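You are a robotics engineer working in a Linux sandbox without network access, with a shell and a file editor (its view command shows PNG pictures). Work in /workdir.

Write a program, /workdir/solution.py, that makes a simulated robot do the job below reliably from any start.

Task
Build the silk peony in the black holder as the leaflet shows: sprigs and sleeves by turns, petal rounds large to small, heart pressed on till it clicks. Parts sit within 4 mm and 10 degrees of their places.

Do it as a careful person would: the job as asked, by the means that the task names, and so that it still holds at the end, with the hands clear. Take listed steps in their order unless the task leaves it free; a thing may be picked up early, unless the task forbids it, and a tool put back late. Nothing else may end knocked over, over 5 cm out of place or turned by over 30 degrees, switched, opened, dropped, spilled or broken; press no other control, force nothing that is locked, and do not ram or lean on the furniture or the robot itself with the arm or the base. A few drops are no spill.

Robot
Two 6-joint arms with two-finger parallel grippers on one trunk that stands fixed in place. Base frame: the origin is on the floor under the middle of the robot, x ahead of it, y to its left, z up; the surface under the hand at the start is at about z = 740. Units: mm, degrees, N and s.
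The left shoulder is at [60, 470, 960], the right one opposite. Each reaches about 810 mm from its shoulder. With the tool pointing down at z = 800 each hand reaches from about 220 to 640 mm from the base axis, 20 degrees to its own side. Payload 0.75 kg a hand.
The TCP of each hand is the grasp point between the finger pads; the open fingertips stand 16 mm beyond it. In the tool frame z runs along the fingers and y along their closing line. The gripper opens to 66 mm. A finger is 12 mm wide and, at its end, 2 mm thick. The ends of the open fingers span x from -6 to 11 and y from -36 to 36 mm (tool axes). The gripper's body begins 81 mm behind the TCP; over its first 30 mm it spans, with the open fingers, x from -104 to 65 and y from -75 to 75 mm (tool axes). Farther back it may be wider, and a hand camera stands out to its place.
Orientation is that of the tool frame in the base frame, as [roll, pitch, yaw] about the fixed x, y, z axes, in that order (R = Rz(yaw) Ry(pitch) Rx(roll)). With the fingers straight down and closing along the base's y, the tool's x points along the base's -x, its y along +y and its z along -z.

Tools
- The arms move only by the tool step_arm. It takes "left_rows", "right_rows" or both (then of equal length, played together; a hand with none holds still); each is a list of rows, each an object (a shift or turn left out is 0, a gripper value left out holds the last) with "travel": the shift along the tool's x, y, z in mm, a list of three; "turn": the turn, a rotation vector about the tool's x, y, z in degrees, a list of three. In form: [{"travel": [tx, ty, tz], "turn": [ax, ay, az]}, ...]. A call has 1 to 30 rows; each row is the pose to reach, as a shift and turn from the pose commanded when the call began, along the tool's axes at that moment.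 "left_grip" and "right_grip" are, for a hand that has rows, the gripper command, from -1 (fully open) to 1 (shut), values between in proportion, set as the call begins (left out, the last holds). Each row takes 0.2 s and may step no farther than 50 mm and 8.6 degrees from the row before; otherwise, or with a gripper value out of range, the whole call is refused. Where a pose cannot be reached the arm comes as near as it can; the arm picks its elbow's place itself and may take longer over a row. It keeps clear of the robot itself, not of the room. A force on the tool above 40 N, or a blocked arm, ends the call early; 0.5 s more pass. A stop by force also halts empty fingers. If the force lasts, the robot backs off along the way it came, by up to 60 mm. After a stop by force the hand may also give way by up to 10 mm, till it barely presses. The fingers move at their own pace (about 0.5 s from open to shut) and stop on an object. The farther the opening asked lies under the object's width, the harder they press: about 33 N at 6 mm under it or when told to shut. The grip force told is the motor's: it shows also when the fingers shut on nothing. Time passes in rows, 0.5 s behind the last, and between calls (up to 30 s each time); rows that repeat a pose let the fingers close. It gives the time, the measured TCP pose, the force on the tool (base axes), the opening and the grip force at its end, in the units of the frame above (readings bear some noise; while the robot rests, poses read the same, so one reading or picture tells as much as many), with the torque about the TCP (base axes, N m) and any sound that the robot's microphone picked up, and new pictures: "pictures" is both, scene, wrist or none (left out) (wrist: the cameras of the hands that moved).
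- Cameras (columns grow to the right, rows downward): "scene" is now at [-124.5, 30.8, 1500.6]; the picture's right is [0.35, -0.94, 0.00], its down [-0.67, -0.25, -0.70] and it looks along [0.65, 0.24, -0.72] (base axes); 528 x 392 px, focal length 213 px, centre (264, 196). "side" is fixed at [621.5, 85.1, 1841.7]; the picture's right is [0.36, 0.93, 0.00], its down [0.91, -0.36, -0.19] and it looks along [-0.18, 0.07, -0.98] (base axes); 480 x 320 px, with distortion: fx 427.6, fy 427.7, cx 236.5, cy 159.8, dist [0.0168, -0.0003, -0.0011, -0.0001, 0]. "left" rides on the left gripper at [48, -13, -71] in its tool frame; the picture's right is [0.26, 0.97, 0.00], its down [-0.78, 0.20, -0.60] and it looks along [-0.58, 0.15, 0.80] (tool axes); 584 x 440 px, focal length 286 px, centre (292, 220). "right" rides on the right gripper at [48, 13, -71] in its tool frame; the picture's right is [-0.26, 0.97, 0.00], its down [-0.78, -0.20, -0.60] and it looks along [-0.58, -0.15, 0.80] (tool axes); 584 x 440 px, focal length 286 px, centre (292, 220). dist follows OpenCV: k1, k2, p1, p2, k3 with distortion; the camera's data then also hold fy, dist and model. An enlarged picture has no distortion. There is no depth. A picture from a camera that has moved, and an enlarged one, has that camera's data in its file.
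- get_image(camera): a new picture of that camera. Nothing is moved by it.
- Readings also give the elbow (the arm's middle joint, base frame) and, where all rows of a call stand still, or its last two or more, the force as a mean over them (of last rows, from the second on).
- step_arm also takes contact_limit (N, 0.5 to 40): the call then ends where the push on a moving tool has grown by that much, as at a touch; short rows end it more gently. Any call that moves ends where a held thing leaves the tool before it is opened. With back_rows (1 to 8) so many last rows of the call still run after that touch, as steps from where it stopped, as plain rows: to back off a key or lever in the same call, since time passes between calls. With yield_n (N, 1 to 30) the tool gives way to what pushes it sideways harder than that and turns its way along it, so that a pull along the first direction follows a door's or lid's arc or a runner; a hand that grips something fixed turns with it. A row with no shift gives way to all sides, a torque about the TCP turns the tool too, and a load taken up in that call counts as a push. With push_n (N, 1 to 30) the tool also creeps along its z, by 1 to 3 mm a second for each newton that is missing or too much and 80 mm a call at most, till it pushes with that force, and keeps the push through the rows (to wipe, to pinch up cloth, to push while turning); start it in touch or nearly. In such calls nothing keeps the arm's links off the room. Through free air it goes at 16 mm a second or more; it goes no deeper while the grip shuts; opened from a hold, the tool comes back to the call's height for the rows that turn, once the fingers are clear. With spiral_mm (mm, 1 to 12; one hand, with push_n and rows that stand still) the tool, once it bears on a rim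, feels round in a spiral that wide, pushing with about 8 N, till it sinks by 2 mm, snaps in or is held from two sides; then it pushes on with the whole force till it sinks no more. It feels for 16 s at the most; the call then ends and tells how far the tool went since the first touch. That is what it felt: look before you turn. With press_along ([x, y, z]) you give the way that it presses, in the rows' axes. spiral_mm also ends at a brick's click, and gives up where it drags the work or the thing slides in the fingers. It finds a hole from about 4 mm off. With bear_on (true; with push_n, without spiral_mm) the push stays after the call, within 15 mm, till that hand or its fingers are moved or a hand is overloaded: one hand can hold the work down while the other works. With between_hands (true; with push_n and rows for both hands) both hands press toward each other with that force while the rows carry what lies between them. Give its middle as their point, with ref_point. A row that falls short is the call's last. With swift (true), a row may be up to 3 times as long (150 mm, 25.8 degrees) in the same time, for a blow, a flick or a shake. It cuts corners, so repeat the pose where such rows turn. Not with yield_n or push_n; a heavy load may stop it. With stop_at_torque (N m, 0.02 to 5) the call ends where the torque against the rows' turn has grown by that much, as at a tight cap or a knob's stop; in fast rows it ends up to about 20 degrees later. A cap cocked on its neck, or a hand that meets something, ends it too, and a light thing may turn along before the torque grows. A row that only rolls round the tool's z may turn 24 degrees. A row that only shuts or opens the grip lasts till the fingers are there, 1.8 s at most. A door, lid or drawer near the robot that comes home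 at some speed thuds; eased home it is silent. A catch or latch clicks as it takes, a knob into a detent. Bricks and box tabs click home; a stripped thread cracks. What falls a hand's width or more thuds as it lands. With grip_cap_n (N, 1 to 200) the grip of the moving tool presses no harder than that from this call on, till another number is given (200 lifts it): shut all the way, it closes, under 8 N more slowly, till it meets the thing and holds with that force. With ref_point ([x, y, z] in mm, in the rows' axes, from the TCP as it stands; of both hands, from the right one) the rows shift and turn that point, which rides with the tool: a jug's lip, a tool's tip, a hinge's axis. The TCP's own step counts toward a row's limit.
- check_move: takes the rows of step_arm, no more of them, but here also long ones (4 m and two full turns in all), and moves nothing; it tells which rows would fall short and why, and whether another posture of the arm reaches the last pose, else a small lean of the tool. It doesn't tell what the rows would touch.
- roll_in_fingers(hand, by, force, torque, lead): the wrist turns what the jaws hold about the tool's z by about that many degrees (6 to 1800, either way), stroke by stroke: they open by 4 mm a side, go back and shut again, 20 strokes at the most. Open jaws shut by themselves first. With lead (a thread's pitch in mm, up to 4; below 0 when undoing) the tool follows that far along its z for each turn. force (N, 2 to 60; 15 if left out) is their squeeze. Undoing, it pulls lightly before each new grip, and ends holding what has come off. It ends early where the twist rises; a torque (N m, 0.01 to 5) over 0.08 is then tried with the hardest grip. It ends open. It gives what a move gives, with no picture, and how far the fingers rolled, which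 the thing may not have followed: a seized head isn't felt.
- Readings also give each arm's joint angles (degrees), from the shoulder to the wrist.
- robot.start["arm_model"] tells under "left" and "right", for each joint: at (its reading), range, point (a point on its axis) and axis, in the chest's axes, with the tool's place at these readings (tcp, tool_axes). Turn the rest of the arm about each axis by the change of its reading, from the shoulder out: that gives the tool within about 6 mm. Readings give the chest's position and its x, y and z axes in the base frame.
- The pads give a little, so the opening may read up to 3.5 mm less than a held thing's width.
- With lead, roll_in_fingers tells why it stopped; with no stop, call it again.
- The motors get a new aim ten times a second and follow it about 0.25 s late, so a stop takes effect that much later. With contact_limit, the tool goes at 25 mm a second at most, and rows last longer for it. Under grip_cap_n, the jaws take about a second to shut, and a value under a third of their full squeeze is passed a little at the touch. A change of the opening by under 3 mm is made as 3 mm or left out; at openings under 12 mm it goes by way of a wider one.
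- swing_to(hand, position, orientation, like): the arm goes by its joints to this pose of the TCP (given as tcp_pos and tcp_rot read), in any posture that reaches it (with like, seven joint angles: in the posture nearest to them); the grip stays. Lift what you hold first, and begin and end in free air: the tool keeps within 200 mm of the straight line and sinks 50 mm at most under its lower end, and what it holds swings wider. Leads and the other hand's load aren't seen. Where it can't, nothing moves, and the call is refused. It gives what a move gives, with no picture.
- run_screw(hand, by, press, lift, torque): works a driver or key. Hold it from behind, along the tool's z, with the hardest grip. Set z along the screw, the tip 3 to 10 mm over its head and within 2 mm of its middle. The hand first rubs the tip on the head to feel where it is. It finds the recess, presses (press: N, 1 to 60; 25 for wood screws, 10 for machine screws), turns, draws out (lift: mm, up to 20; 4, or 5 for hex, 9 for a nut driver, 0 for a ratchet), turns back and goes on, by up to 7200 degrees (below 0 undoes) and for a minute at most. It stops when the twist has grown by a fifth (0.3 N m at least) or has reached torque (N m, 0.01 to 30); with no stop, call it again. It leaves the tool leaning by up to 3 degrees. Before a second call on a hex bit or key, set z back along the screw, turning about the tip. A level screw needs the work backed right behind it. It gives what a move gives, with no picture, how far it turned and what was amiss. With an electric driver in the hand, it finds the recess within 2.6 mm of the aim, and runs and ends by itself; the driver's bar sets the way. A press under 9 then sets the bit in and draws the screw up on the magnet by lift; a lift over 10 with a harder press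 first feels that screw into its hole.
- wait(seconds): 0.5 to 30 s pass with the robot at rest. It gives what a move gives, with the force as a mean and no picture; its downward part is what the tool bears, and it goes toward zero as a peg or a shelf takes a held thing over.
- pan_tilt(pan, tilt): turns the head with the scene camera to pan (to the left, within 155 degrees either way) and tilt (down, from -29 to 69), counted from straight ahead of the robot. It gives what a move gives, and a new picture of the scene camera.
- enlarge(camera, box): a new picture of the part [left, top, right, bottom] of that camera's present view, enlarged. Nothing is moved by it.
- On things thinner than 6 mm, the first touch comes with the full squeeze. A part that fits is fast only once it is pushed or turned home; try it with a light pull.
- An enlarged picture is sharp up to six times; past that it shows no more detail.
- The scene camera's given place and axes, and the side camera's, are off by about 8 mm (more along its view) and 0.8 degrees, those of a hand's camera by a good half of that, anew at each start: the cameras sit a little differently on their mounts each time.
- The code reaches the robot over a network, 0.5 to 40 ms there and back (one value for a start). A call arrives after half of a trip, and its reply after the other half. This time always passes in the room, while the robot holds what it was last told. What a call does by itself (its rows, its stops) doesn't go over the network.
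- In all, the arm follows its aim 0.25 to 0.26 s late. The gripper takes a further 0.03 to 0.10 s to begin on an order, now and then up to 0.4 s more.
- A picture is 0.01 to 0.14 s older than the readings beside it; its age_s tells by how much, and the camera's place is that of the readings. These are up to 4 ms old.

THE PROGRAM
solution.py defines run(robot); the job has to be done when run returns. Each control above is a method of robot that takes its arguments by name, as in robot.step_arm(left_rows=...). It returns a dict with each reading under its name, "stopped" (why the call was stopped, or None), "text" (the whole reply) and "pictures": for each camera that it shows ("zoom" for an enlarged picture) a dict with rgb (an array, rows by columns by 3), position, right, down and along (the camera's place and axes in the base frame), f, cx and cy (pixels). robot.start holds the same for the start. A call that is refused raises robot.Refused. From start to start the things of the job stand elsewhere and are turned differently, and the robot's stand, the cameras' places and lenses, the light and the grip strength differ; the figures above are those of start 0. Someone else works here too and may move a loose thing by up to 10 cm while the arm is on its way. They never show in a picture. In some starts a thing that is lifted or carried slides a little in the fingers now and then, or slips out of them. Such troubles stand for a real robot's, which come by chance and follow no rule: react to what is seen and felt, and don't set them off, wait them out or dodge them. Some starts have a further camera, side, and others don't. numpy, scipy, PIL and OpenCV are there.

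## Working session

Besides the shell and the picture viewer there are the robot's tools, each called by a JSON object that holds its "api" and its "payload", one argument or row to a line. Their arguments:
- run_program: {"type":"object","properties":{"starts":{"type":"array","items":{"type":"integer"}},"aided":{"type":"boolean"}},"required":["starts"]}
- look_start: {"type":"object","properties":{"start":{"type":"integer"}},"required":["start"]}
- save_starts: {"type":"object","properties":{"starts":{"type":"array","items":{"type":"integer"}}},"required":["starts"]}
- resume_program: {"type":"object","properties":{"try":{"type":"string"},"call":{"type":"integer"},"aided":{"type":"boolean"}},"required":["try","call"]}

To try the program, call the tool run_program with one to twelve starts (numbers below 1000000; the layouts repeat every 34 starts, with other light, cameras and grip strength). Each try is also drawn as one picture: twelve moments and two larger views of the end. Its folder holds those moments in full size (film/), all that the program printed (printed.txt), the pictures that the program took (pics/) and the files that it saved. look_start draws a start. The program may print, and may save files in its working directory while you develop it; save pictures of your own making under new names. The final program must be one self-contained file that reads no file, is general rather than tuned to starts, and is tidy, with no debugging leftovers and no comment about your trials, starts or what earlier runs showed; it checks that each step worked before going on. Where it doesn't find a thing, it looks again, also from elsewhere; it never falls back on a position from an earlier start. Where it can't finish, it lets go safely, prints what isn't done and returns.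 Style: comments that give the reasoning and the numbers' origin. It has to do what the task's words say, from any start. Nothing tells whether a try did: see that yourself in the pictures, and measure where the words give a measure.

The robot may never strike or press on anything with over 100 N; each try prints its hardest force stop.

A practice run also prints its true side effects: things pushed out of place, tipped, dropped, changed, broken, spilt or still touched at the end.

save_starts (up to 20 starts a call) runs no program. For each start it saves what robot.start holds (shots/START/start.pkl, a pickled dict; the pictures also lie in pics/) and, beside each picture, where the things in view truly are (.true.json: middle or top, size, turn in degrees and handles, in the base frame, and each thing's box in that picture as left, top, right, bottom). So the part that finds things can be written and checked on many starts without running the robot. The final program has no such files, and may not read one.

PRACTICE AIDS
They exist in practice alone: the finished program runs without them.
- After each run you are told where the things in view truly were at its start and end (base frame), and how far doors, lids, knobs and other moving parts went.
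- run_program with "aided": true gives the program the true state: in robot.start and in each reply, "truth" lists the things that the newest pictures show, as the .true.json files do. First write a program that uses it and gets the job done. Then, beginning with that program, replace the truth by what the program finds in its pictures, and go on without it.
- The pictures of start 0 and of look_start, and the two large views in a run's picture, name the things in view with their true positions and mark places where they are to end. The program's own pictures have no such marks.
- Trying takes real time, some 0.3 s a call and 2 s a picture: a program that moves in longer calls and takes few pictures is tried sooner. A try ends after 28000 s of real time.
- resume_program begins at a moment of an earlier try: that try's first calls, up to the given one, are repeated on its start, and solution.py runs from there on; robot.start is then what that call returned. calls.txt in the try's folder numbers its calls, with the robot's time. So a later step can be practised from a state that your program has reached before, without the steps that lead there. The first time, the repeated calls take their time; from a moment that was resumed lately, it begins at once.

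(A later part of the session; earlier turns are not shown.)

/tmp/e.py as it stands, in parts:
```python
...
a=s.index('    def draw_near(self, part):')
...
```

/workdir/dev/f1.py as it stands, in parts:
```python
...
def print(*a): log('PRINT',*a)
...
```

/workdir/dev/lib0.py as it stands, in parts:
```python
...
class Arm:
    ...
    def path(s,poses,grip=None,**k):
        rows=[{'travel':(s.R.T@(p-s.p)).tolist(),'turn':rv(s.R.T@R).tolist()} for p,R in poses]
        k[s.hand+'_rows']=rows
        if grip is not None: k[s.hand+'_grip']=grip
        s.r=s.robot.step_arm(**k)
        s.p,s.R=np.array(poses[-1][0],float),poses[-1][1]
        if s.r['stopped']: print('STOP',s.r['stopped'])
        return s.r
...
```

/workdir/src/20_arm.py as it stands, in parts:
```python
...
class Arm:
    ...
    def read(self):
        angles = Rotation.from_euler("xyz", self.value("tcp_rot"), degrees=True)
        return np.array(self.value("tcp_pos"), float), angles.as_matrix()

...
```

{"api": "run_program", "payload": {
  "starts": [306,307,308,309,310,311,312,313,314,315,316,317]
}}

```text
start 306: the program ran to its end; ended at 1574 s after 1146 calls; force stops 0; side effects: none; picture: runs/091_start306/film.png
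truly, at the start (base frame, mm): stem holder middle [483.0, 181.0, 760.0], turned -54.0 degrees; flower stem middle [296.0, 288.0, 757.0], turned -175.0 degrees; leaf sprig middle [379.0, -153.0, 746.0], turned -90.0 degrees; stem sleeve middle [358.0, 137.0, 751.0], turned -123.0 degrees; leaf sprig middle [462.0, -119.0, 746.0], turned 79.0 degrees; leaf sprig middle [588.0, -137.0, 746.0], turned -90.0 degrees; stem sleeve middle [303.0, -277.0, 751.0], turned 98.0 degrees; calyx middle [399.0, -27.0, 746.0], turned -97.0 degrees; petal round middle [682.0, 514.0, 747.0], turned -161.0 degrees; petal round middle [407.0, 345.0, 751.0], turned -70.0 degrees; petal round middle [369.0, 507.0, 754.0], turned 34.0 degrees; petal round middle [569.0, 335.0, 754.0], turned -10.0 degrees; petal round middle [563.0, 24.0, 753.0], turned 1.0 degrees; petal round middle [378.0, 41.0, 752.0], turned -158.0 degrees; petal round middle [595.0, 139.0, 750.0], turned 92.0 degrees; stamen ring middle [463.0, -109.0, 756.0], turned -166.0 degrees
truly, at the end (base frame, mm): stem holder middle [483.0, 181.0, 760.0], turned -54.0 degrees; flower stem middle [483.0, 181.0, 868.0], turned -73.0 degrees; leaf sprig middle [482.0, 182.0, 818.0], turned -84.0 degrees; stem sleeve middle [482.0, 182.0, 832.0], turned -107.0 degrees; leaf sprig middle [482.0, 181.0, 849.0], turned 166.0 degrees; leaf sprig middle [482.0, 181.0, 879.0], turned 20.0 degrees; calyx middle [483.0, 182.0, 910.0], turned -68.0 degrees; petal round middle [483.0, 182.0, 923.0], turned 165.0 degrees; petal round middle [483.0, 182.0, 935.0], turned -100.0 degrees; petal round middle [483.0, 182.0, 945.0], turned 26.0 degrees; petal round middle [483.0, 182.0, 953.0], turned -27.0 degrees; petal round middle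 [483.0, 181.0, 959.0], turned 14.0 degrees; petal round middle [483.0, 182.0, 965.0], turned -139.0 degrees; petal round middle [483.0, 182.0, 971.0], turned 176.0 degrees; stamen ring middle [483.0, 182.0, 976.0], turned -147.0 degrees; flower heart middle [483.0, 181.0, 987.0], turned 68.0 degrees
The peony is built, and its heart has clicked home.

start 307: the program ran to its end; ended at 1757 s after 1294 calls; force stops 1, the hardest at 40 N; side effects: none; picture: runs/091_start307/film.png
truly, at the start (base frame, mm): stem holder middle [510.0, 136.0, 760.0], turned -111.0 degrees; flower stem middle [344.0, 223.0, 757.0], turned 177.0 degrees; leaf sprig middle [451.0, -192.0, 746.0], turned -89.0 degrees; stem sleeve middle [413.0, 84.0, 751.0], turned -35.0 degrees; leaf sprig middle [516.0, -160.0, 746.0], turned 98.0 degrees; stem sleeve middle [451.0, -75.0, 751.0], turned 2.0 degrees; leaf sprig middle [621.0, -186.0, 746.0], turned -88.0 degrees; stem sleeve middle [395.0, -293.0, 751.0], turned -55.0 degrees; calyx middle [470.0, -295.0, 746.0], turned -174.0 degrees; petal round middle [704.0, 463.0, 747.0], turned -134.0 degrees; petal round middle [473.0, 309.0, 751.0], turned -87.0 degrees; petal round middle [516.0, 472.0, 754.0], turned -66.0 degrees; petal round middle [614.0, 268.0, 754.0], turned -10.0 degrees; petal round middle [641.0, -38.0, 753.0], turned 52.0 degrees; petal round middle [445.0, 6.0, 752.0], turned -20.0 degrees; petal round middle [527.0, 14.0, 750.0], turned 42.0 degrees
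truly, at the end (base frame, mm): stem holder middle [510.0, 136.0, 760.0], turned -111.0 degrees; flower stem middle [510.0, 137.0, 868.0], turned -75.0 degrees; leaf sprig middle [510.0, 136.0, 818.0], turned -39.0 degrees; stem sleeve middle [510.0, 136.0, 832.0], turned -21.0 degrees; leaf sprig middle [510.0, 137.0, 849.0], turned 21.0 degrees; stem sleeve middle [510.0, 136.0, 863.0], turned 22.0 degrees; leaf sprig middle [509.0, 136.0, 879.0], turned -82.0 degrees; stem sleeve middle [509.0, 137.0, 893.0], turned -13.0 degrees; calyx middle [509.0, 137.0, 910.0], turned -129.0 degrees; petal round middle [509.0, 137.0, 923.0], turned -170.0 degrees; petal round middle [510.0, 137.0, 935.0], turned -104.0 degrees; petal round middle [509.0, 137.0, 945.0], turned -104.0 degrees; petal round middle [510.0, 137.0, 953.0], turned -13.0 degrees; petal round middle [510.0, 137.0, 959.0], turned 87.0 degrees; petal round middle [509.0, 136.0, 965.0], turned -39.0 degrees; petal round middle [509.0, 137.0, 971.0], turned 13.0 degrees
The peony is built, and its heart has clicked home.

start 308: the program ran to its end; ended at 1645 s after 1142 calls; force stops 0; side effects: none; picture: runs/091_start308/film.png
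truly, at the start (base frame, mm): stem holder middle [520.0, 38.0, 760.0], turned 12.0 degrees; flower stem middle [299.0, 177.0, 757.0], turned -175.0 degrees; leaf sprig middle [395.0, -233.0, 746.0], turned -104.0 degrees; stem sleeve middle [289.0, -112.0, 759.0], turned 36.0 degrees; leaf sprig middle [464.0, -257.0, 746.0], turned -94.0 degrees; stem sleeve middle [330.0, -140.0, 745.0], turned 90.0 degrees; leaf sprig middle [530.0, -243.0, 746.0], turned -94.0 degrees; stem sleeve middle [322.0, -356.0, 751.0], turned 168.0 degrees; calyx middle [601.0, -247.0, 746.0], turned 167.0 degrees; petal round middle [637.0, 402.0, 747.0], turned -135.0 degrees; petal round middle [413.0, 229.0, 751.0], turned -62.0 degrees; petal round middle [399.0, 401.0, 754.0], turned 23.0 degrees; petal round middle [554.0, 214.0, 754.0], turned -7.0 degrees; petal round middle [571.0, -114.0, 753.0], turned 10.0 degrees; petal round middle [403.0, 17.0, 752.0], turned -49.0 degrees; petal round middle [450.0, -77.0, 750.0], turned 127.0 degrees
truly, at the end (base frame, mm): stem holder middle [520.0, 38.0, 760.0], turned 12.0 degrees; flower stem middle [520.0, 39.0, 868.0], turned -81.0 degrees; leaf sprig middle [520.0, 39.0, 818.0], turned -43.0 degrees; stem sleeve middle [521.0, 39.0, 832.0], turned 70.0 degrees; leaf sprig middle [520.0, 39.0, 849.0], turned 19.0 degrees; stem sleeve middle [520.0, 39.0, 863.0], turned -50.0 degrees; leaf sprig middle [520.0, 39.0, 879.0], turned -106.0 degrees; stem sleeve middle [519.0, 39.0, 893.0], turned -69.0 degrees; calyx middle [520.0, 38.0, 910.0], turned -111.0 degrees; petal round middle [520.0, 38.0, 923.0], turned -170.0 degrees; petal round middle [520.0, 38.0, 935.0], turned -39.0 degrees; petal round middle [520.0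, 38.0, 945.0], turned 24.0 degrees; petal round middle [519.0, 39.0, 953.0], turned -22.0 degrees; petal round middle [519.0, 39.0, 959.0], turned 79.0 degrees; petal round middle [520.0, 39.0, 965.0], turned -53.0 degrees; petal round middle [520.0, 38.0, 971.0], turned 174.0 degrees
The peony is built, and its heart has clicked home.

start 309: the program ran to its end; ended at 1533 s after 1120 calls; force stops 0; side effects: none; picture: runs/091_start309/film.png
truly, at the start (base frame, mm): stem holder middle [418.0, 118.0, 760.0], turned -52.0 degrees; flower stem middle [296.0, 196.0, 757.0], turned 179.0 degrees; leaf sprig middle [389.0, -217.0, 746.0], turned -98.0 degrees; stem sleeve middle [306.0, 37.0, 751.0], turned -178.0 degrees; leaf sprig middle [461.0, -199.0, 746.0], turned -91.0 degrees; stem sleeve middle [344.0, -110.0, 745.0], turned 97.0 degrees; leaf sprig middle [608.0, -135.0, 746.0], turned -76.0 degrees; stem sleeve middle [272.0, -200.0, 751.0], turned 63.0 degrees; calyx middle [527.0, -138.0, 746.0], turned 25.0 degrees; petal round middle [640.0, 450.0, 747.0], turned -13.0 degrees; petal round middle [414.0, 275.0, 751.0], turned -69.0 degrees; petal round middle [483.0, 428.0, 754.0], turned -6.0 degrees; petal round middle [569.0, 282.0, 754.0], turned -22.0 degrees; petal round middle [563.0, 161.0, 753.0], turned 121.0 degrees; petal round middle [387.0, -30.0, 752.0], turned 49.0 degrees; petal round middle [546.0, -1.0, 750.0], turned 46.0 degrees
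truly, at the end (base frame, mm): stem holder middle [418.0, 118.0, 760.0], turned -52.0 degrees; flower stem middle [418.0, 117.0, 868.0], turned -85.0 degrees; leaf sprig middle [418.0, 118.0, 818.0], turned 163.0 degrees; stem sleeve middle [419.0, 117.0, 832.0], turned -161.0 degrees; leaf sprig middle [419.0, 117.0, 849.0], turned -126.0 degrees; stem sleeve middle [419.0, 118.0, 863.0], turned 127.0 degrees; leaf sprig middle [418.0, 118.0, 879.0], turned -63.0 degrees; stem sleeve middle [418.0, 117.0, 893.0], turned 77.0 degrees; calyx middle [418.0, 117.0, 910.0], turned 43.0 degrees; petal round middle [418.0, 118.0, 923.0], turned -59.0 degrees; petal round middle [418.0, 117.0, 935.0], turned -85.0 degrees; petal round middle [418.0, 117.0, 945.0], turned -46.0 degrees; petal round middle [418.0, 117.0, 953.0], turned -54.0 degrees; petal round middle [418.0, 117.0, 959.0], turned -178.0 degrees; petal round middle [418.0, 118.0, 965.0], turned -10.0 degrees; petal round middle [418.0, 117.0, 971.0], turned 68.0 degrees
The peony is built, and its heart has clicked home.

start 310: the program ran to its end; ended at 1722 s after 1242 calls; force stops 0; side effects: none; picture: runs/091_start310/film.png
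truly, at the start (base frame, mm): stem holder middle [424.0, 68.0, 760.0], turned 2.0 degrees; flower stem middle [297.0, 224.0, 757.0], turned 177.0 degrees; leaf sprig middle [386.0, -178.0, 746.0], turned -93.0 degrees; stem sleeve middle [320.0, 81.0, 751.0], turned 26.0 degrees; leaf sprig middle [456.0, -165.0, 746.0], turned -102.0 degrees; stem sleeve middle [264.0, -45.0, 751.0], turned 112.0 degrees; leaf sprig middle [564.0, -180.0, 746.0], turned -120.0 degrees; stem sleeve middle [343.0, -292.0, 751.0], turned 167.0 degrees; calyx middle [515.0, -287.0, 746.0], turned 101.0 degrees; petal round middle [541.0, 423.0, 747.0], turned 75.0 degrees; petal round middle [440.0, 230.0, 751.0], turned -157.0 degrees; petal round middle [351.0, 449.0, 754.0], turned 124.0 degrees; petal round middle [604.0, 208.0, 754.0], turned 1.0 degrees; petal round middle [572.0, -31.0, 753.0], turned -76.0 degrees; petal round middle [393.0, -40.0, 752.0], turned 35.0 degrees; petal round middle [537.0, 58.0, 750.0], turned 43.0 degrees
truly, at the end (base frame, mm): stem holder middle [424.0, 68.0, 760.0], turned 2.0 degrees; flower stem middle [424.0, 68.0, 868.0], turned -87.0 degrees; leaf sprig middle [424.0, 68.0, 818.0], turned -46.0 degrees; stem sleeve middle [423.0, 67.0, 863.0], turned 112.0 degrees; leaf sprig middle [424.0, 67.0, 849.0], turned -174.0 degrees; stem sleeve middle [424.0, 67.0, 832.0], turned 137.0 degrees; leaf sprig middle [423.0, 68.0, 879.0], turned -92.0 degrees; stem sleeve middle [423.0, 68.0, 893.0], turned 105.0 degrees; calyx middle [423.0, 67.0, 910.0], turned 65.0 degrees; petal round middle [423.0, 68.0, 923.0], turned 32.0 degrees; petal round middle [424.0, 67.0, 935.0], turned -170.0 degrees; petal round middle [424.0, 68.0, 945.0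], turned 126.0 degrees; petal round middle [424.0, 68.0, 953.0], turned -21.0 degrees; petal round middle [424.0, 68.0, 959.0], turned -49.0 degrees; petal round middle [424.0, 68.0, 965.0], turned 41.0 degrees; petal round middle [423.0, 68.0, 971.0], turned 85.0 degrees
The peony is built, and its heart has clicked home.

start 311: the program ran to its end; ended at 1612 s after 1149 calls; force stops 0; side effects: none; picture: runs/091_start311/film.png
truly, at the start (base frame, mm): stem holder middle [493.0, 100.0, 760.0], turned 69.0 degrees; flower stem middle [302.0, 209.0, 757.0], turned 179.0 degrees; leaf sprig middle [394.0, -190.0, 746.0], turned -90.0 degrees; stem sleeve middle [325.0, 62.0, 751.0], turned 164.0 degrees; leaf sprig middle [450.0, -192.0, 746.0], turned -94.0 degrees; leaf sprig middle [594.0, -200.0, 746.0], turned -70.0 degrees; stem sleeve middle [274.0, -251.0, 751.0], turned -12.0 degrees; calyx middle [419.0, -311.0, 746.0], turned -42.0 degrees; petal round middle [714.0, 427.0, 747.0], turned 82.0 degrees; petal round middle [428.0, 322.0, 751.0], turned -49.0 degrees; petal round middle [446.0, 510.0, 754.0], turned 47.0 degrees; petal round middle [590.0, 253.0, 754.0], turned -70.0 degrees; petal round middle [577.0, -49.0, 753.0], turned -75.0 degrees; petal round middle [399.0, -36.0, 752.0], turned -4.0 degrees; petal round middle [471.0, -62.0, 750.0], turned 115.0 degrees; stamen ring middle [302.0, -314.0, 748.0], turned 74.0 degrees
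truly, at the end (base frame, mm): stem holder middle [493.0, 100.0, 760.0], turned 69.0 degrees; flower stem middle [494.0, 100.0, 868.0], turned -78.0 degrees; leaf sprig middle [494.0, 100.0, 818.0], turned -38.0 degrees; leaf sprig middle [494.0, 100.0, 849.0], turned -158.0 degrees; stem sleeve middle [493.0, 100.0, 863.0], turned 1.0 degrees; leaf sprig middle [494.0, 100.0, 879.0], turned -99.0 degrees; stem sleeve middle [493.0, 100.0, 893.0], turned -27.0 degrees; calyx middle [493.0, 100.0, 910.0], turned 63.0 degrees; petal round middle [493.0, 100.0, 923.0], turned 45.0 degrees; petal round middle [493.0, 100.0, 935.0], turned -64.0 degrees; petal round middle [493.0, 100.0, 945.0], turned 2.0 degrees; petal round middle [493.0, 100.0, 953.0], turned -88.0 degrees; petal round middle [493.0, 100.0, 959.0], turned -59.0 degrees; petal round middle [493.0, 100.0, 965.0], turned -4.0 degrees; petal round middle [493.0, 100.0, 971.0], turned 133.0 degrees; stamen ring middle [494.0, 100.0, 976.0], turned 73.0 degrees
The peony is built, and its heart has clicked home.

start 312: the program ran to its end; ended at 1662 s after 1248 calls; force stops 0; side effects: none; picture: runs/091_start312/film.png
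truly, at the start (base frame, mm): stem holder middle [405.0, 145.0, 760.0], turned -88.0 degrees; flower stem middle [299.0, 229.0, 757.0], turned 175.0 degrees; leaf sprig middle [400.0, -208.0, 746.0], turned -91.0 degrees; stem sleeve middle [301.0, -14.0, 759.0], turned 137.0 degrees; leaf sprig middle [455.0, -210.0, 746.0], turned -92.0 degrees; stem sleeve middle [360.0, -101.0, 751.0], turned 137.0 degrees; leaf sprig middle [535.0, -206.0, 746.0], turned 93.0 degrees; stem sleeve middle [307.0, -314.0, 751.0], turned -56.0 degrees; calyx middle [626.0, -263.0, 746.0], turned -115.0 degrees; petal round middle [637.0, 433.0, 747.0], turned -119.0 degrees; petal round middle [426.0, 299.0, 751.0], turned -82.0 degrees; petal round middle [415.0, 444.0, 754.0], turned 31.0 degrees; petal round middle [562.0, 243.0, 754.0], turned 108.0 degrees; petal round middle [569.0, 10.0, 753.0], turned -64.0 degrees; petal round middle [385.0, -30.0, 752.0], turned 44.0 degrees; petal round middle [469.0, -31.0, 750.0], turned 49.0 degrees
truly, at the end (base frame, mm): stem holder middle [405.0, 145.0, 760.0], turned -88.0 degrees; flower stem middle [405.0, 145.0, 868.0], turned -82.0 degrees; leaf sprig middle [405.0, 145.0, 818.0], turned -43.0 degrees; leaf sprig middle [405.0, 145.0, 849.0], turned 34.0 degrees; stem sleeve middle [405.0, 145.0, 863.0], turned 156.0 degrees; leaf sprig middle [406.0, 145.0, 879.0], turned 95.0 degrees; stem sleeve middle [405.0, 145.0, 893.0], turned -68.0 degrees; calyx middle [405.0, 144.0, 910.0], turned -66.0 degrees; petal round middle [405.0, 145.0, 923.0], turned -158.0 degrees; petal round middle [405.0, 145.0, 935.0], turned -86.0 degrees; petal round middle [405.0, 144.0, 945.0], turned 21.0 degrees; petal round middle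 [405.0, 144.0, 953.0], turned 89.0 degrees; petal round middle [405.0, 145.0, 959.0], turned -64.0 degrees; petal round middle [405.0, 145.0, 965.0], turned 60.0 degrees; petal round middle [405.0, 145.0, 971.0], turned -14.0 degrees; stamen ring middle [405.0, 145.0, 976.0], turned 146.0 degrees
The peony is built, and its heart has clicked home.

start 313: the program ran to its end; ended at 1328 s after 1087 calls; force stops 0; side effects: none; picture: runs/091_start313/film.png
truly, at the start (base frame, mm): stem holder middle [442.0, 44.0, 760.0], turned 5.0 degrees; flower stem middle [298.0, 63.0, 757.0], turned 178.0 degrees; leaf sprig middle [399.0, -318.0, 746.0], turned -86.0 degrees; stem sleeve middle [367.0, -58.0, 751.0], turned 52.0 degrees; leaf sprig middle [465.0, -329.0, 746.0], turned -92.0 degrees; stem sleeve middle [263.0, -137.0, 751.0], turned 54.0 degrees; leaf sprig middle [557.0, -301.0, 746.0], turned -107.0 degrees; stem sleeve middle [307.0, -400.0, 751.0], turned 155.0 degrees; calyx middle [488.0, -188.0, 746.0], turned -152.0 degrees; petal round middle [645.0, 329.0, 747.0], turned 90.0 degrees; petal round middle [413.0, 195.0, 751.0], turned -65.0 degrees; petal round middle [372.0, 359.0, 754.0], turned -57.0 degrees; petal round middle [600.0, 58.0, 754.0], turned -7.0 degrees; petal round middle [588.0, -58.0, 753.0], turned 32.0 degrees; petal round middle [386.0, -135.0, 752.0], turned 17.0 degrees; petal round middle [478.0, -67.0, 750.0], turned 67.0 degrees
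truly, at the end (base frame, mm): stem holder middle [487.0, 77.0, 760.0], turned 11.0 degrees; flower stem middle [487.0, 77.0, 868.0], turned -82.0 degrees; leaf sprig middle [487.0, 77.0, 818.0], turned -44.0 degrees; stem sleeve middle [487.0, 77.0, 832.0], turned 68.0 degrees; leaf sprig middle [487.0, 76.0, 849.0], turned -161.0 degrees; stem sleeve middle [487.0, 77.0, 863.0], turned 110.0 degrees; leaf sprig middle [488.0, 77.0, 879.0], turned 87.0 degrees; stem sleeve middle [486.0, 77.0, 893.0], turned -144.0 degrees; calyx middle [487.0, 77.0, 910.0], turned -112.0 degrees; petal round middle [487.0, 76.0, 923.0], turned 67.0 degrees; petal round middle [487.0, 76.0, 935.0], turned -33.0 degrees; petal round middle [486.0, 77.0, 945.0], turned -27.0 degrees; petal round middle [515.0, 140.0, 759.0], turned -9.0 degrees; petal round middle [588.0, -58.0, 753.0], turned 32.0 degrees; petal round middle [321.0, 235.0, 752.0], turned 16.0 degrees; petal round middle [478.0, -67.0, 750.0], turned 67.0 degrees
Not finished: the 84 mm petal round cannot be reached. Still to go on: 84 mm petal round, 70 mm petal round, 56 mm petal round, 42 mm petal round, stamen, heart

start 314: the program ran to its end; ended at 2343 s after 1778 calls; force stops 1, the hardest at 40 N; side effects: none; picture: runs/091_start314/film.png
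truly, at the start (base frame, mm): stem holder middle [444.0, 97.0, 760.0], turned -90.0 degrees; flower stem middle [307.0, 166.0, 757.0], turned -177.0 degrees; leaf sprig middle [400.0, -229.0, 746.0], turned -88.0 degrees; stem sleeve middle [354.0, 83.0, 751.0], turned -136.0 degrees; leaf sprig middle [466.0, -252.0, 746.0], turned -83.0 degrees; stem sleeve middle [276.0, -135.0, 751.0], turned -177.0 degrees; leaf sprig middle [533.0, -262.0, 746.0], turned -90.0 degrees; stem sleeve middle [440.0, -377.0, 751.0], turned -49.0 degrees; calyx middle [310.0, -289.0, 754.0], turned -32.0 degrees; petal round middle [641.0, 351.0, 747.0], turned 55.0 degrees; petal round middle [426.0, 258.0, 751.0], turned -79.0 degrees; petal round middle [445.0, 405.0, 754.0], turned -29.0 degrees; petal round middle [572.0, 169.0, 754.0], turned 126.0 degrees; petal round middle [580.0, -1.0, 753.0], turned 85.0 degrees; petal round middle [388.0, -61.0, 752.0], turned 27.0 degrees; petal round middle [479.0, -14.0, 750.0], turned 89.0 degrees
truly, at the end (base frame, mm): stem holder middle [444.0, 97.0, 760.0], turned -90.0 degrees; flower stem middle [444.0, 97.0, 868.0], turned -83.0 degrees; leaf sprig middle [444.0, 97.0, 818.0], turned -51.0 degrees; stem sleeve middle [444.0, 97.0, 832.0], turned -117.0 degrees; leaf sprig middle [444.0, 97.0, 849.0], turned 173.0 degrees; stem sleeve middle [444.0, 98.0, 863.0], turned -116.0 degrees; leaf sprig middle [445.0, 97.0, 879.0], turned -121.0 degrees; stem sleeve middle [444.0, 98.0, 893.0], turned -65.0 degrees; calyx middle [444.0, 97.0, 910.0], turned -20.0 degrees; petal round middle [444.0, 98.0, 923.0], turned 25.0 degrees; petal round middle [444.0, 98.0, 935.0], turned -91.0 degrees; petal round middle [444.0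, 98.0, 945.0], turned -62.0 degrees; petal round middle [444.0, 98.0, 953.0], turned 172.0 degrees; petal round middle [444.0, 98.0, 959.0], turned 48.0 degrees; petal round middle [444.0, 98.0, 965.0], turned 40.0 degrees; petal round middle [444.0, 97.0, 971.0], turned 30.0 degrees
The peony is built, and its heart has clicked home.

start 315: the program ran to its end; ended at 1628 s after 1219 calls; force stops 0; side effects: none; picture: runs/091_start315/film.png
truly, at the start (base frame, mm): stem holder middle [550.0, 174.0, 760.0], turned 42.0 degrees; flower stem middle [342.0, 249.0, 757.0], turned 174.0 degrees; leaf sprig middle [446.0, -167.0, 746.0], turned 94.0 degrees; stem sleeve middle [337.0, 78.0, 745.0], turned -132.0 degrees; leaf sprig middle [509.0, -130.0, 746.0], turned -92.0 degrees; stem sleeve middle [322.0, -76.0, 751.0], turned -125.0 degrees; leaf sprig middle [624.0, -148.0, 746.0], turned 76.0 degrees; stem sleeve middle [375.0, -167.0, 759.0], turned -139.0 degrees; calyx middle [570.0, -83.0, 746.0], turned 94.0 degrees; petal round middle [775.0, 532.0, 747.0], turned 151.0 degrees; petal round middle [468.0, 388.0, 751.0], turned -78.0 degrees; petal round middle [497.0, 546.0, 754.0], turned -43.0 degrees; petal round middle [617.0, 358.0, 754.0], turned 44.0 degrees; petal round middle [627.0, 40.0, 753.0], turned 10.0 degrees; petal round middle [450.0, 49.0, 752.0], turned 64.0 degrees; petal round middle [534.0, 0.0, 750.0], turned -96.0 degrees
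truly, at the end (base frame, mm): stem holder middle [550.0, 174.0, 760.0], turned 42.0 degrees; flower stem middle [551.0, 174.0, 868.0], turned -71.0 degrees; leaf sprig middle [551.0, 174.0, 818.0], turned 126.0 degrees; stem sleeve middle [551.0, 174.0, 832.0], turned 145.0 degrees; leaf sprig middle [551.0, 174.0, 849.0], turned 7.0 degrees; stem sleeve middle [551.0, 173.0, 863.0], turned -95.0 degrees; leaf sprig middle [551.0, 173.0, 879.0], turned 70.0 degrees; stem sleeve middle [551.0, 173.0, 893.0], turned -120.0 degrees; calyx middle [551.0, 174.0, 910.0], turned 124.0 degrees; petal round middle [551.0, 174.0, 923.0], turned 89.0 degrees; petal round middle [550.0, 174.0, 935.0], turned -98.0 degrees; petal round middle [551.0, 174.0, 945.0], turned -84.0 degrees; petal round middle [551.0, 173.0, 953.0], turned 25.0 degrees; petal round middle [551.0, 174.0, 959.0], turned -55.0 degrees; petal round middle [551.0, 174.0, 965.0], turned 68.0 degrees; petal round middle [551.0, 173.0, 971.0], turned -56.0 degrees
The peony is built, and its heart has clicked home.

start 316: the program ran to its end; ended at 1635 s after 1199 calls; force stops 0; side effects: none; picture: runs/091_start316/film.png
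truly, at the start (base frame, mm): stem holder middle [562.0, 134.0, 760.0], turned -97.0 degrees; flower stem middle [355.0, 233.0, 757.0], turned 180.0 degrees; leaf sprig middle [442.0, -186.0, 746.0], turned -92.0 degrees; stem sleeve middle [331.0, -62.0, 751.0], turned -15.0 degrees; leaf sprig middle [511.0, -217.0, 746.0], turned -96.0 degrees; stem sleeve middle [467.0, -83.0, 751.0], turned -16.0 degrees; leaf sprig middle [600.0, -146.0, 746.0], turned -84.0 degrees; stem sleeve middle [356.0, -337.0, 751.0], turned -40.0 degrees; calyx middle [528.0, -104.0, 746.0], turned -48.0 degrees; petal round middle [652.0, 416.0, 747.0], turned -108.0 degrees; petal round middle [463.0, 295.0, 751.0], turned -65.0 degrees; petal round middle [478.0, 451.0, 754.0], turned 8.0 degrees; petal round middle [607.0, 263.0, 754.0], turned 133.0 degrees; petal round middle [619.0, -10.0, 753.0], turned -32.0 degrees; petal round middle [413.0, 78.0, 752.0], turned -14.0 degrees; petal round middle [421.0, 4.0, 750.0], turned 83.0 degrees
truly, at the end (base frame, mm): stem holder middle [562.0, 134.0, 760.0], turned -97.0 degrees; flower stem middle [562.0, 134.0, 868.0], turned -73.0 degrees; leaf sprig middle [562.0, 133.0, 818.0], turned -54.0 degrees; stem sleeve middle [562.0, 133.0, 832.0], turned 41.0 degrees; leaf sprig middle [561.0, 134.0, 879.0], turned -97.0 degrees; stem sleeve middle [561.0, 133.0, 863.0], turned 4.0 degrees; leaf sprig middle [562.0, 133.0, 849.0], turned -4.0 degrees; calyx middle [562.0, 133.0, 910.0], turned -16.0 degrees; petal round middle [562.0, 134.0, 923.0], turned -143.0 degrees; petal round middle [562.0, 134.0, 935.0], turned -51.0 degrees; petal round middle [562.0, 133.0, 945.0], turned 4.0 degrees; petal round middle [562.0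, 133.0, 953.0], turned 151.0 degrees; petal round middle [562.0, 133.0, 959.0], turned -15.0 degrees; petal round middle [562.0, 134.0, 965.0], turned -1.0 degrees; petal round middle [562.0, 133.0, 971.0], turned 106.0 degrees; stamen ring middle [562.0, 133.0, 976.0], turned -102.0 degrees
The peony is built, and its heart has clicked home.

start 317: the program ran to its end; ended at 1847 s after 1324 calls; force stops 0; side effects: none; picture: runs/091_start317/film.png
truly, at the start (base frame, mm): stem holder middle [455.0, 14.0, 760.0], turned 0.0 degrees; flower stem middle [297.0, 137.0, 757.0], turned -178.0 degrees; leaf sprig middle [393.0, -245.0, 746.0], turned -90.0 degrees; stem sleeve middle [441.0, 87.0, 751.0], turned 168.0 degrees; leaf sprig middle [459.0, -280.0, 746.0], turned -95.0 degrees; stem sleeve middle [355.0, -180.0, 751.0], turned -14.0 degrees; leaf sprig middle [577.0, -277.0, 746.0], turned 126.0 degrees; stem sleeve middle [269.0, -360.0, 751.0], turned 133.0 degrees; calyx middle [361.0, -351.0, 746.0], turned 104.0 degrees; petal round middle [589.0, 400.0, 747.0], turned -179.0 degrees; petal round middle [433.0, 197.0, 751.0], turned 25.0 degrees; petal round middle [389.0, 363.0, 754.0], turned -115.0 degrees; petal round middle [614.0, 264.0, 754.0], turned 22.0 degrees; petal round middle [574.0, -20.0, 753.0], turned -85.0 degrees; petal round middle [414.0, -110.0, 752.0], turned -134.0 degrees; petal round middle [529.0, -118.0, 750.0], turned 33.0 degrees
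truly, at the end (base frame, mm): stem holder middle [455.0, 14.0, 760.0], turned 0.0 degrees; flower stem middle [455.0, 14.0, 868.0], turned -87.0 degrees; leaf sprig middle [455.0, 14.0, 818.0], turned -58.0 degrees; stem sleeve middle [454.0, 14.0, 863.0], turned -165.0 degrees; leaf sprig middle [455.0, 14.0, 849.0], turned -166.0 degrees; stem sleeve middle [455.0, 14.0, 832.0], turned 14.0 degrees; leaf sprig middle [455.0, 14.0, 879.0], turned -110.0 degrees; stem sleeve middle [455.0, 14.0, 893.0], turned 109.0 degrees; calyx middle [455.0, 14.0, 910.0], turned -169.0 degrees; petal round middle [455.0, 14.0, 923.0], turned 140.0 degrees; petal round middle [455.0, 14.0, 935.0], turned 41.0 degrees; petal round middle [455.0, 14.0, 945.0], turned -117.0 degrees; petal round middle [454.0, 14.0, 953.0], turned -28.0 degrees; petal round middle [455.0, 14.0, 959.0], turned -68.0 degrees; petal round middle [455.0, 14.0, 965.0], turned -75.0 degrees; petal round middle [456.0, 14.0, 971.0], turned 45.0 degrees
The peony is built, and its heart has clicked home.
```

```bash
cd /workdir && cmp solution.py backup/final_091.py && ls runs/091_start313 runs/091_start313/film && for n in 306 307 308 309 310 311 312 313 314 315 316 317; do echo $n $(grep -c -i "snap" runs/091_start$n/calls.txt) $(wc -l < runs/091_start$n/calls.txt) $(ls runs/091_start$n/pics | wc -l); done; python3 -c "
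from PIL import Image
print(Image.open('/workdir/runs/091_start313/film.png').size)"
```

```text
runs/091_start313:
calls.txt
film
film.png
pics
printed.txt
solution.py

runs/091_start313/film:
00_0s.png
01_31s.png
02_88s.png
03_140s.png
04_198s.png
05_330s.png
06_457s.png
07_703s.png
08_823s.png
09_965s.png
10_1192s.png
11_1328s.png
306 0 1146 284
307 0 1294 332
308 0 1142 316
309 0 1120 302
310 0 1242 300
311 0 1149 284
312 0 1248 362
313 0 1087 484
314 0 1778 522
315 0 1219 350
316 0 1199 280
317 0 1324 324
(1280, 1000)
```

View /workdir/runs/091_start313/film.png

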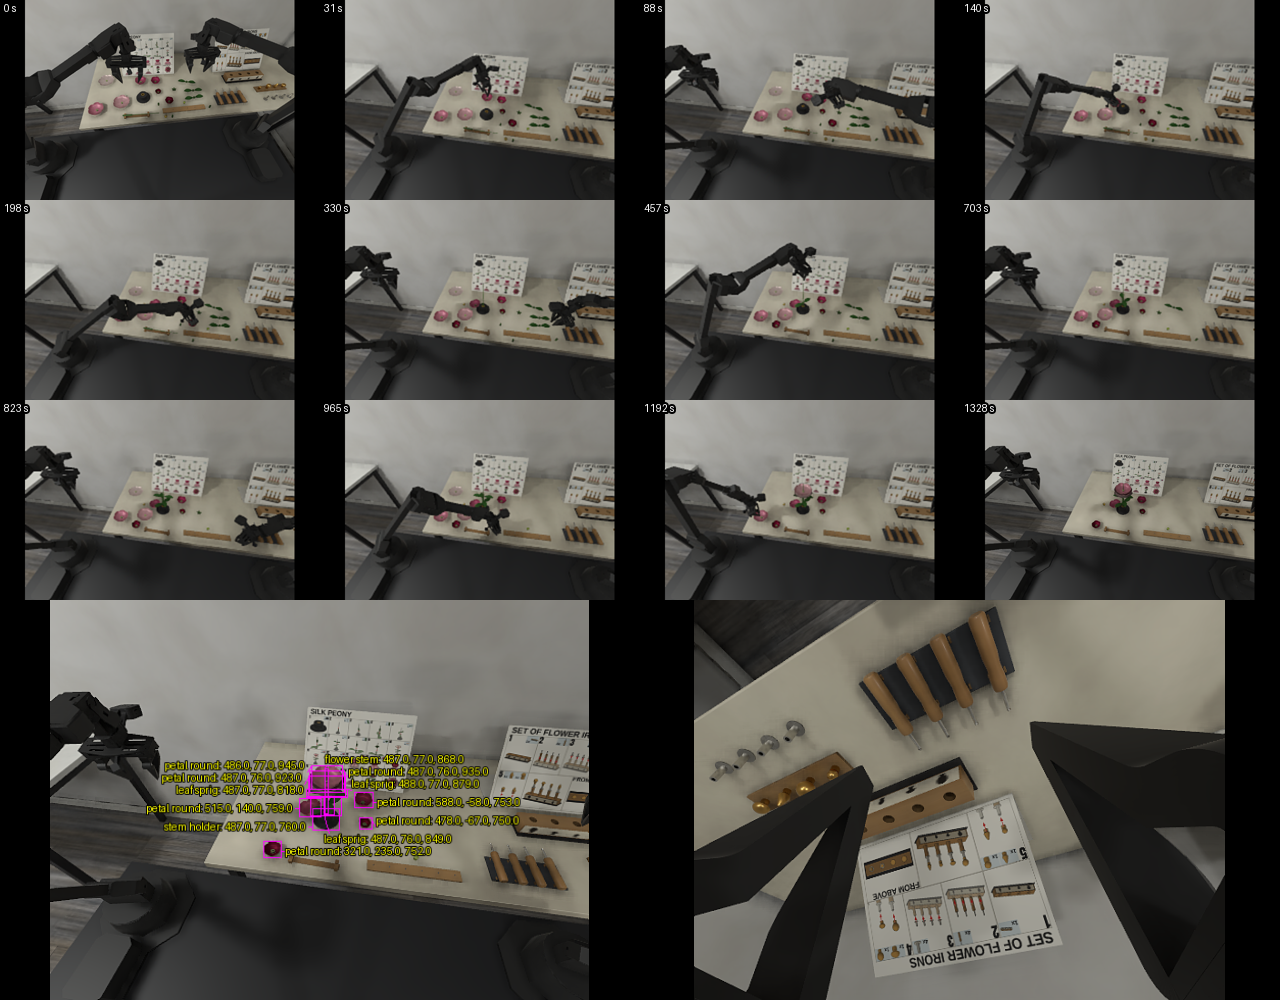

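```bash
cd /workdir && python3 - <<'E'
from PIL import Image, ImageDraw
import glob,os
fs=sorted(glob.glob('runs/091_start313/film/*.png'))
im=Image.open(fs[1]); print(im.size)
W,H=im.size
out=Image.new('RGB',(4*400,3*330))
for k,f in enumerate(fs):
    c=Image.open(f).convert('RGB').crop((int(W*0.33),int(H*0.36),int(W*0.70),int(H*0.77))).resize((400,330),Image.LANCZOS)
    ImageDraw.Draw(c).text((4,4),os.path.basename(f),fill=(255,255,0)); out.paste(c,(400*(k%4),330*(k//4)))
out.save('view/a.png')
E
ls runs/091_start313/pics | grep png | head -70 | tr '\n' ' '; grep -n "swing_to\|pan_tilt" runs/091_start313/calls.txt | head -30 | tr '\n' ' '
```

```text
(640, 400)
000_left.png 000_right.png 000_scene.png 000_side.png 001_scene.png 005_zoom.png 006_zoom.png 007_zoom.png 008_zoom.png 009_zoom.png 010_zoom.png 011_zoom.png 012_zoom.png 015_left.png 017_left.png 020_left.png 022_left.png 024_left.png 027_left.png 029_left.png 032_left.png 034_left.png 037_left.png 039_left.png 041_left.png 044_left.png 046_left.png 050_right.png 052_right.png 055_right.png 057_right.png 060_right.png 062_right.png 065_right.png 067_right.png 070_right.png 072_right.png 075_right.png 077_right.png 080_right.png 082_right.png 088_zoom.png 091_zoom.png 1000_zoom.png 1001_zoom.png 1002_zoom.png 1003_zoom.png 1004_zoom.png 1005_zoom.png 1010_zoom.png 1011_zoom.png 1012_zoom.png 1013_zoom.png 1014_zoom.png 1015_zoom.png 1016_zoom.png 1017_zoom.png 1018_zoom.png 1019_zoom.png 1024_zoom.png 1025_zoom.png 1026_zoom.png 1027_zoom.png 1028_zoom.png 1029_zoom.png 1030_zoom.png 1031_zoom.png 1032_zoom.png 1033_zoom.png 1038_zoom.png 1:1 1.2 s pan_tilt 177:177 279.2 s swing_to 178:178 280.0 s swing_to 922:922 1262.4 s swing_to 923:923 1263.1 s swing_to 936:936 1268.3 s swing_to 937:937 1269.0 s swing_to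 950:950 1274.2 s swing_to 951:951 1274.9 s swing_to 964:964 1280.2 s swing_to 965:965 1280.9 s swing_to 978:978 1285.9 s swing_to 979:979 1286.6 s swing_to 992:992 1291.8 s swing_to 993:993 1292.5 s swing_to 1006:1006 1297.6 s swing_to 1007:1007 1298.3 s swing_to 1020:1020 1303.3 s swing_to 1021:1021 1304.0 s swing_to 1034:1034 1309.1 s swing_to 1035:1035 1309.8 s swing_to 1048:1048 1314.9 s swing_to 1049:1049 1315.6 s swing_to 1062:1062 1320.8 s swing_to 1063:1063 1321.6 s swing_to 1076:1076 1326.8 s swing_to 1077:1077 1327.5 s swing_to 
```

View /workdir/view/a.png

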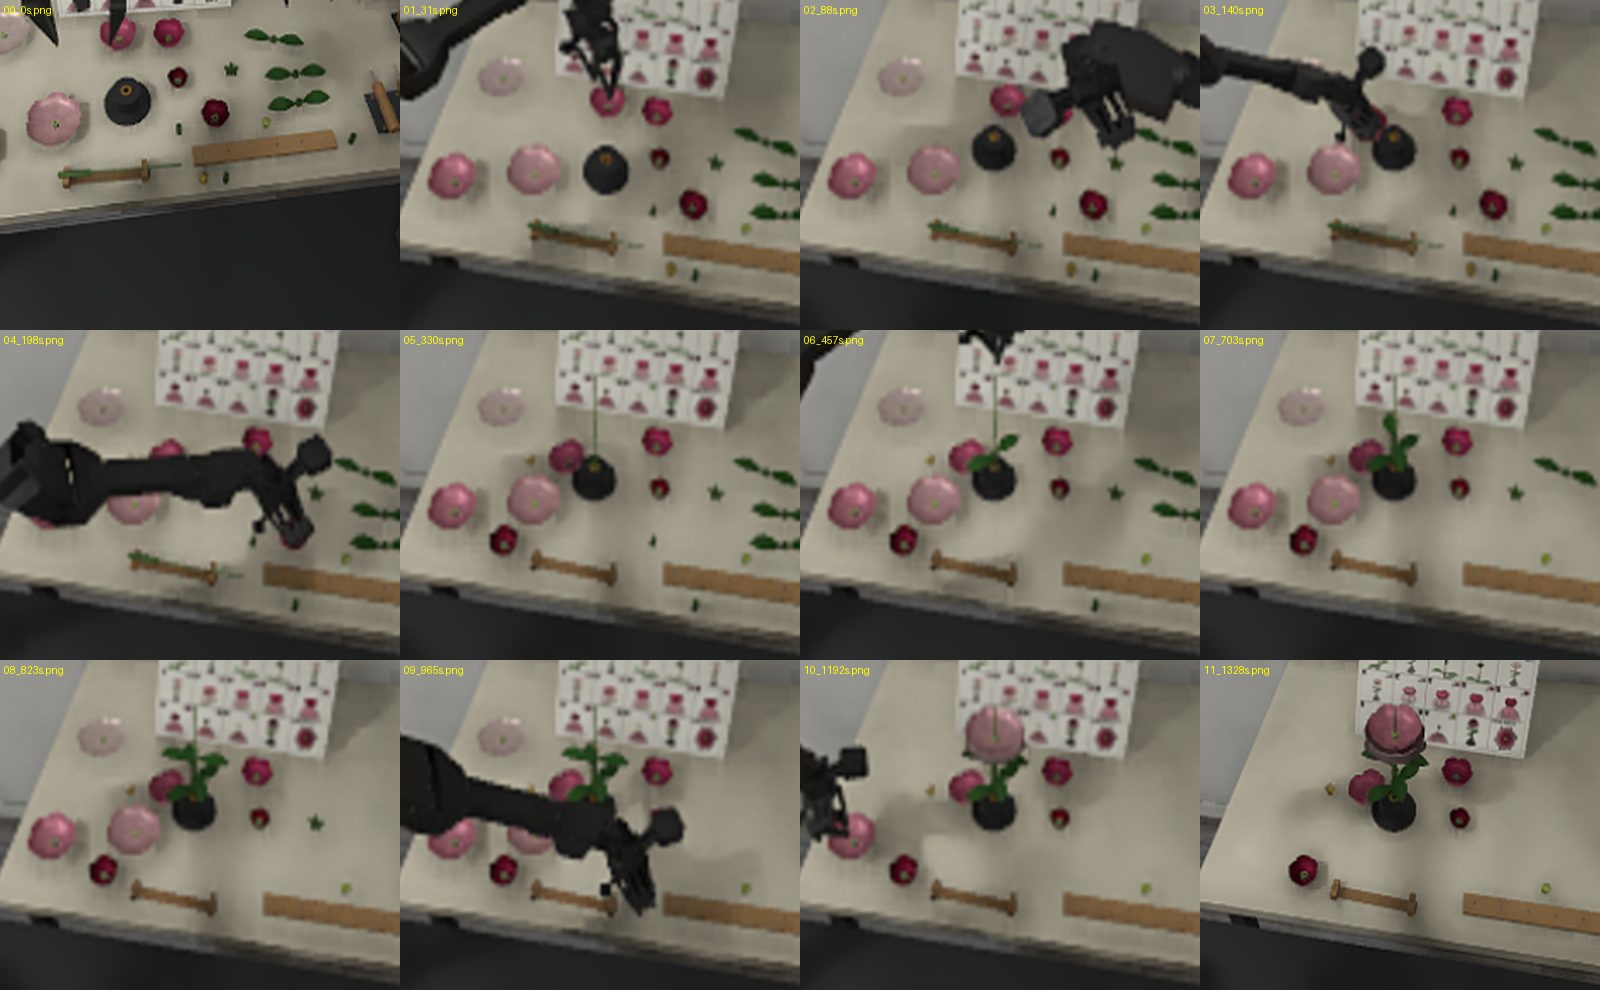

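```bash
cd /workdir && python3 - <<'E'
from PIL import Image, ImageDraw
import glob,os,re
out=Image.new('RGB',(4*396,3*294))
for k,n in enumerate(range(306,318)):
    fs=sorted(glob.glob(f'runs/091_start{n}/pics/*_zoom.png'),key=lambda f:int(os.path.basename(f).split('_')[0]))
    c=Image.open(fs[-1]).convert('RGB').resize((396,294)); ImageDraw.Draw(c).text((4,4),str(n),fill=(255,255,0)); out.paste(c,(396*(k%4),294*(k//4)))
    L=open(f'runs/091_start{n}/calls.txt').read().split('\n')
    sw=[l.split()[0] for l in L if 'swing_to' in l][::2]
    print(n,'recoveries at',sw,[l[:110] for l in L if len(l.split())>4][:3])
out.save('view/a.png')
E
```

```text
306 recoveries at [] []
307 recoveries at ['495', '653'] []
308 recoveries at ['752'] []
309 recoveries at ['199'] []
310 recoveries at [] []
311 recoveries at [] []
312 recoveries at ['213', '1044', '1069'] []
313 recoveries at ['177', '922', '936', '950', '964', '978', '992', '1006', '1020', '1034', '1048', '1062', '1076'] []
314 recoveries at ['227', '1157', '1184', '1344', '1425', '1516', '1606', '1693'] []
315 recoveries at ['655', '669', '1000'] []
316 recoveries at [] []
317 recoveries at ['949'] []
```

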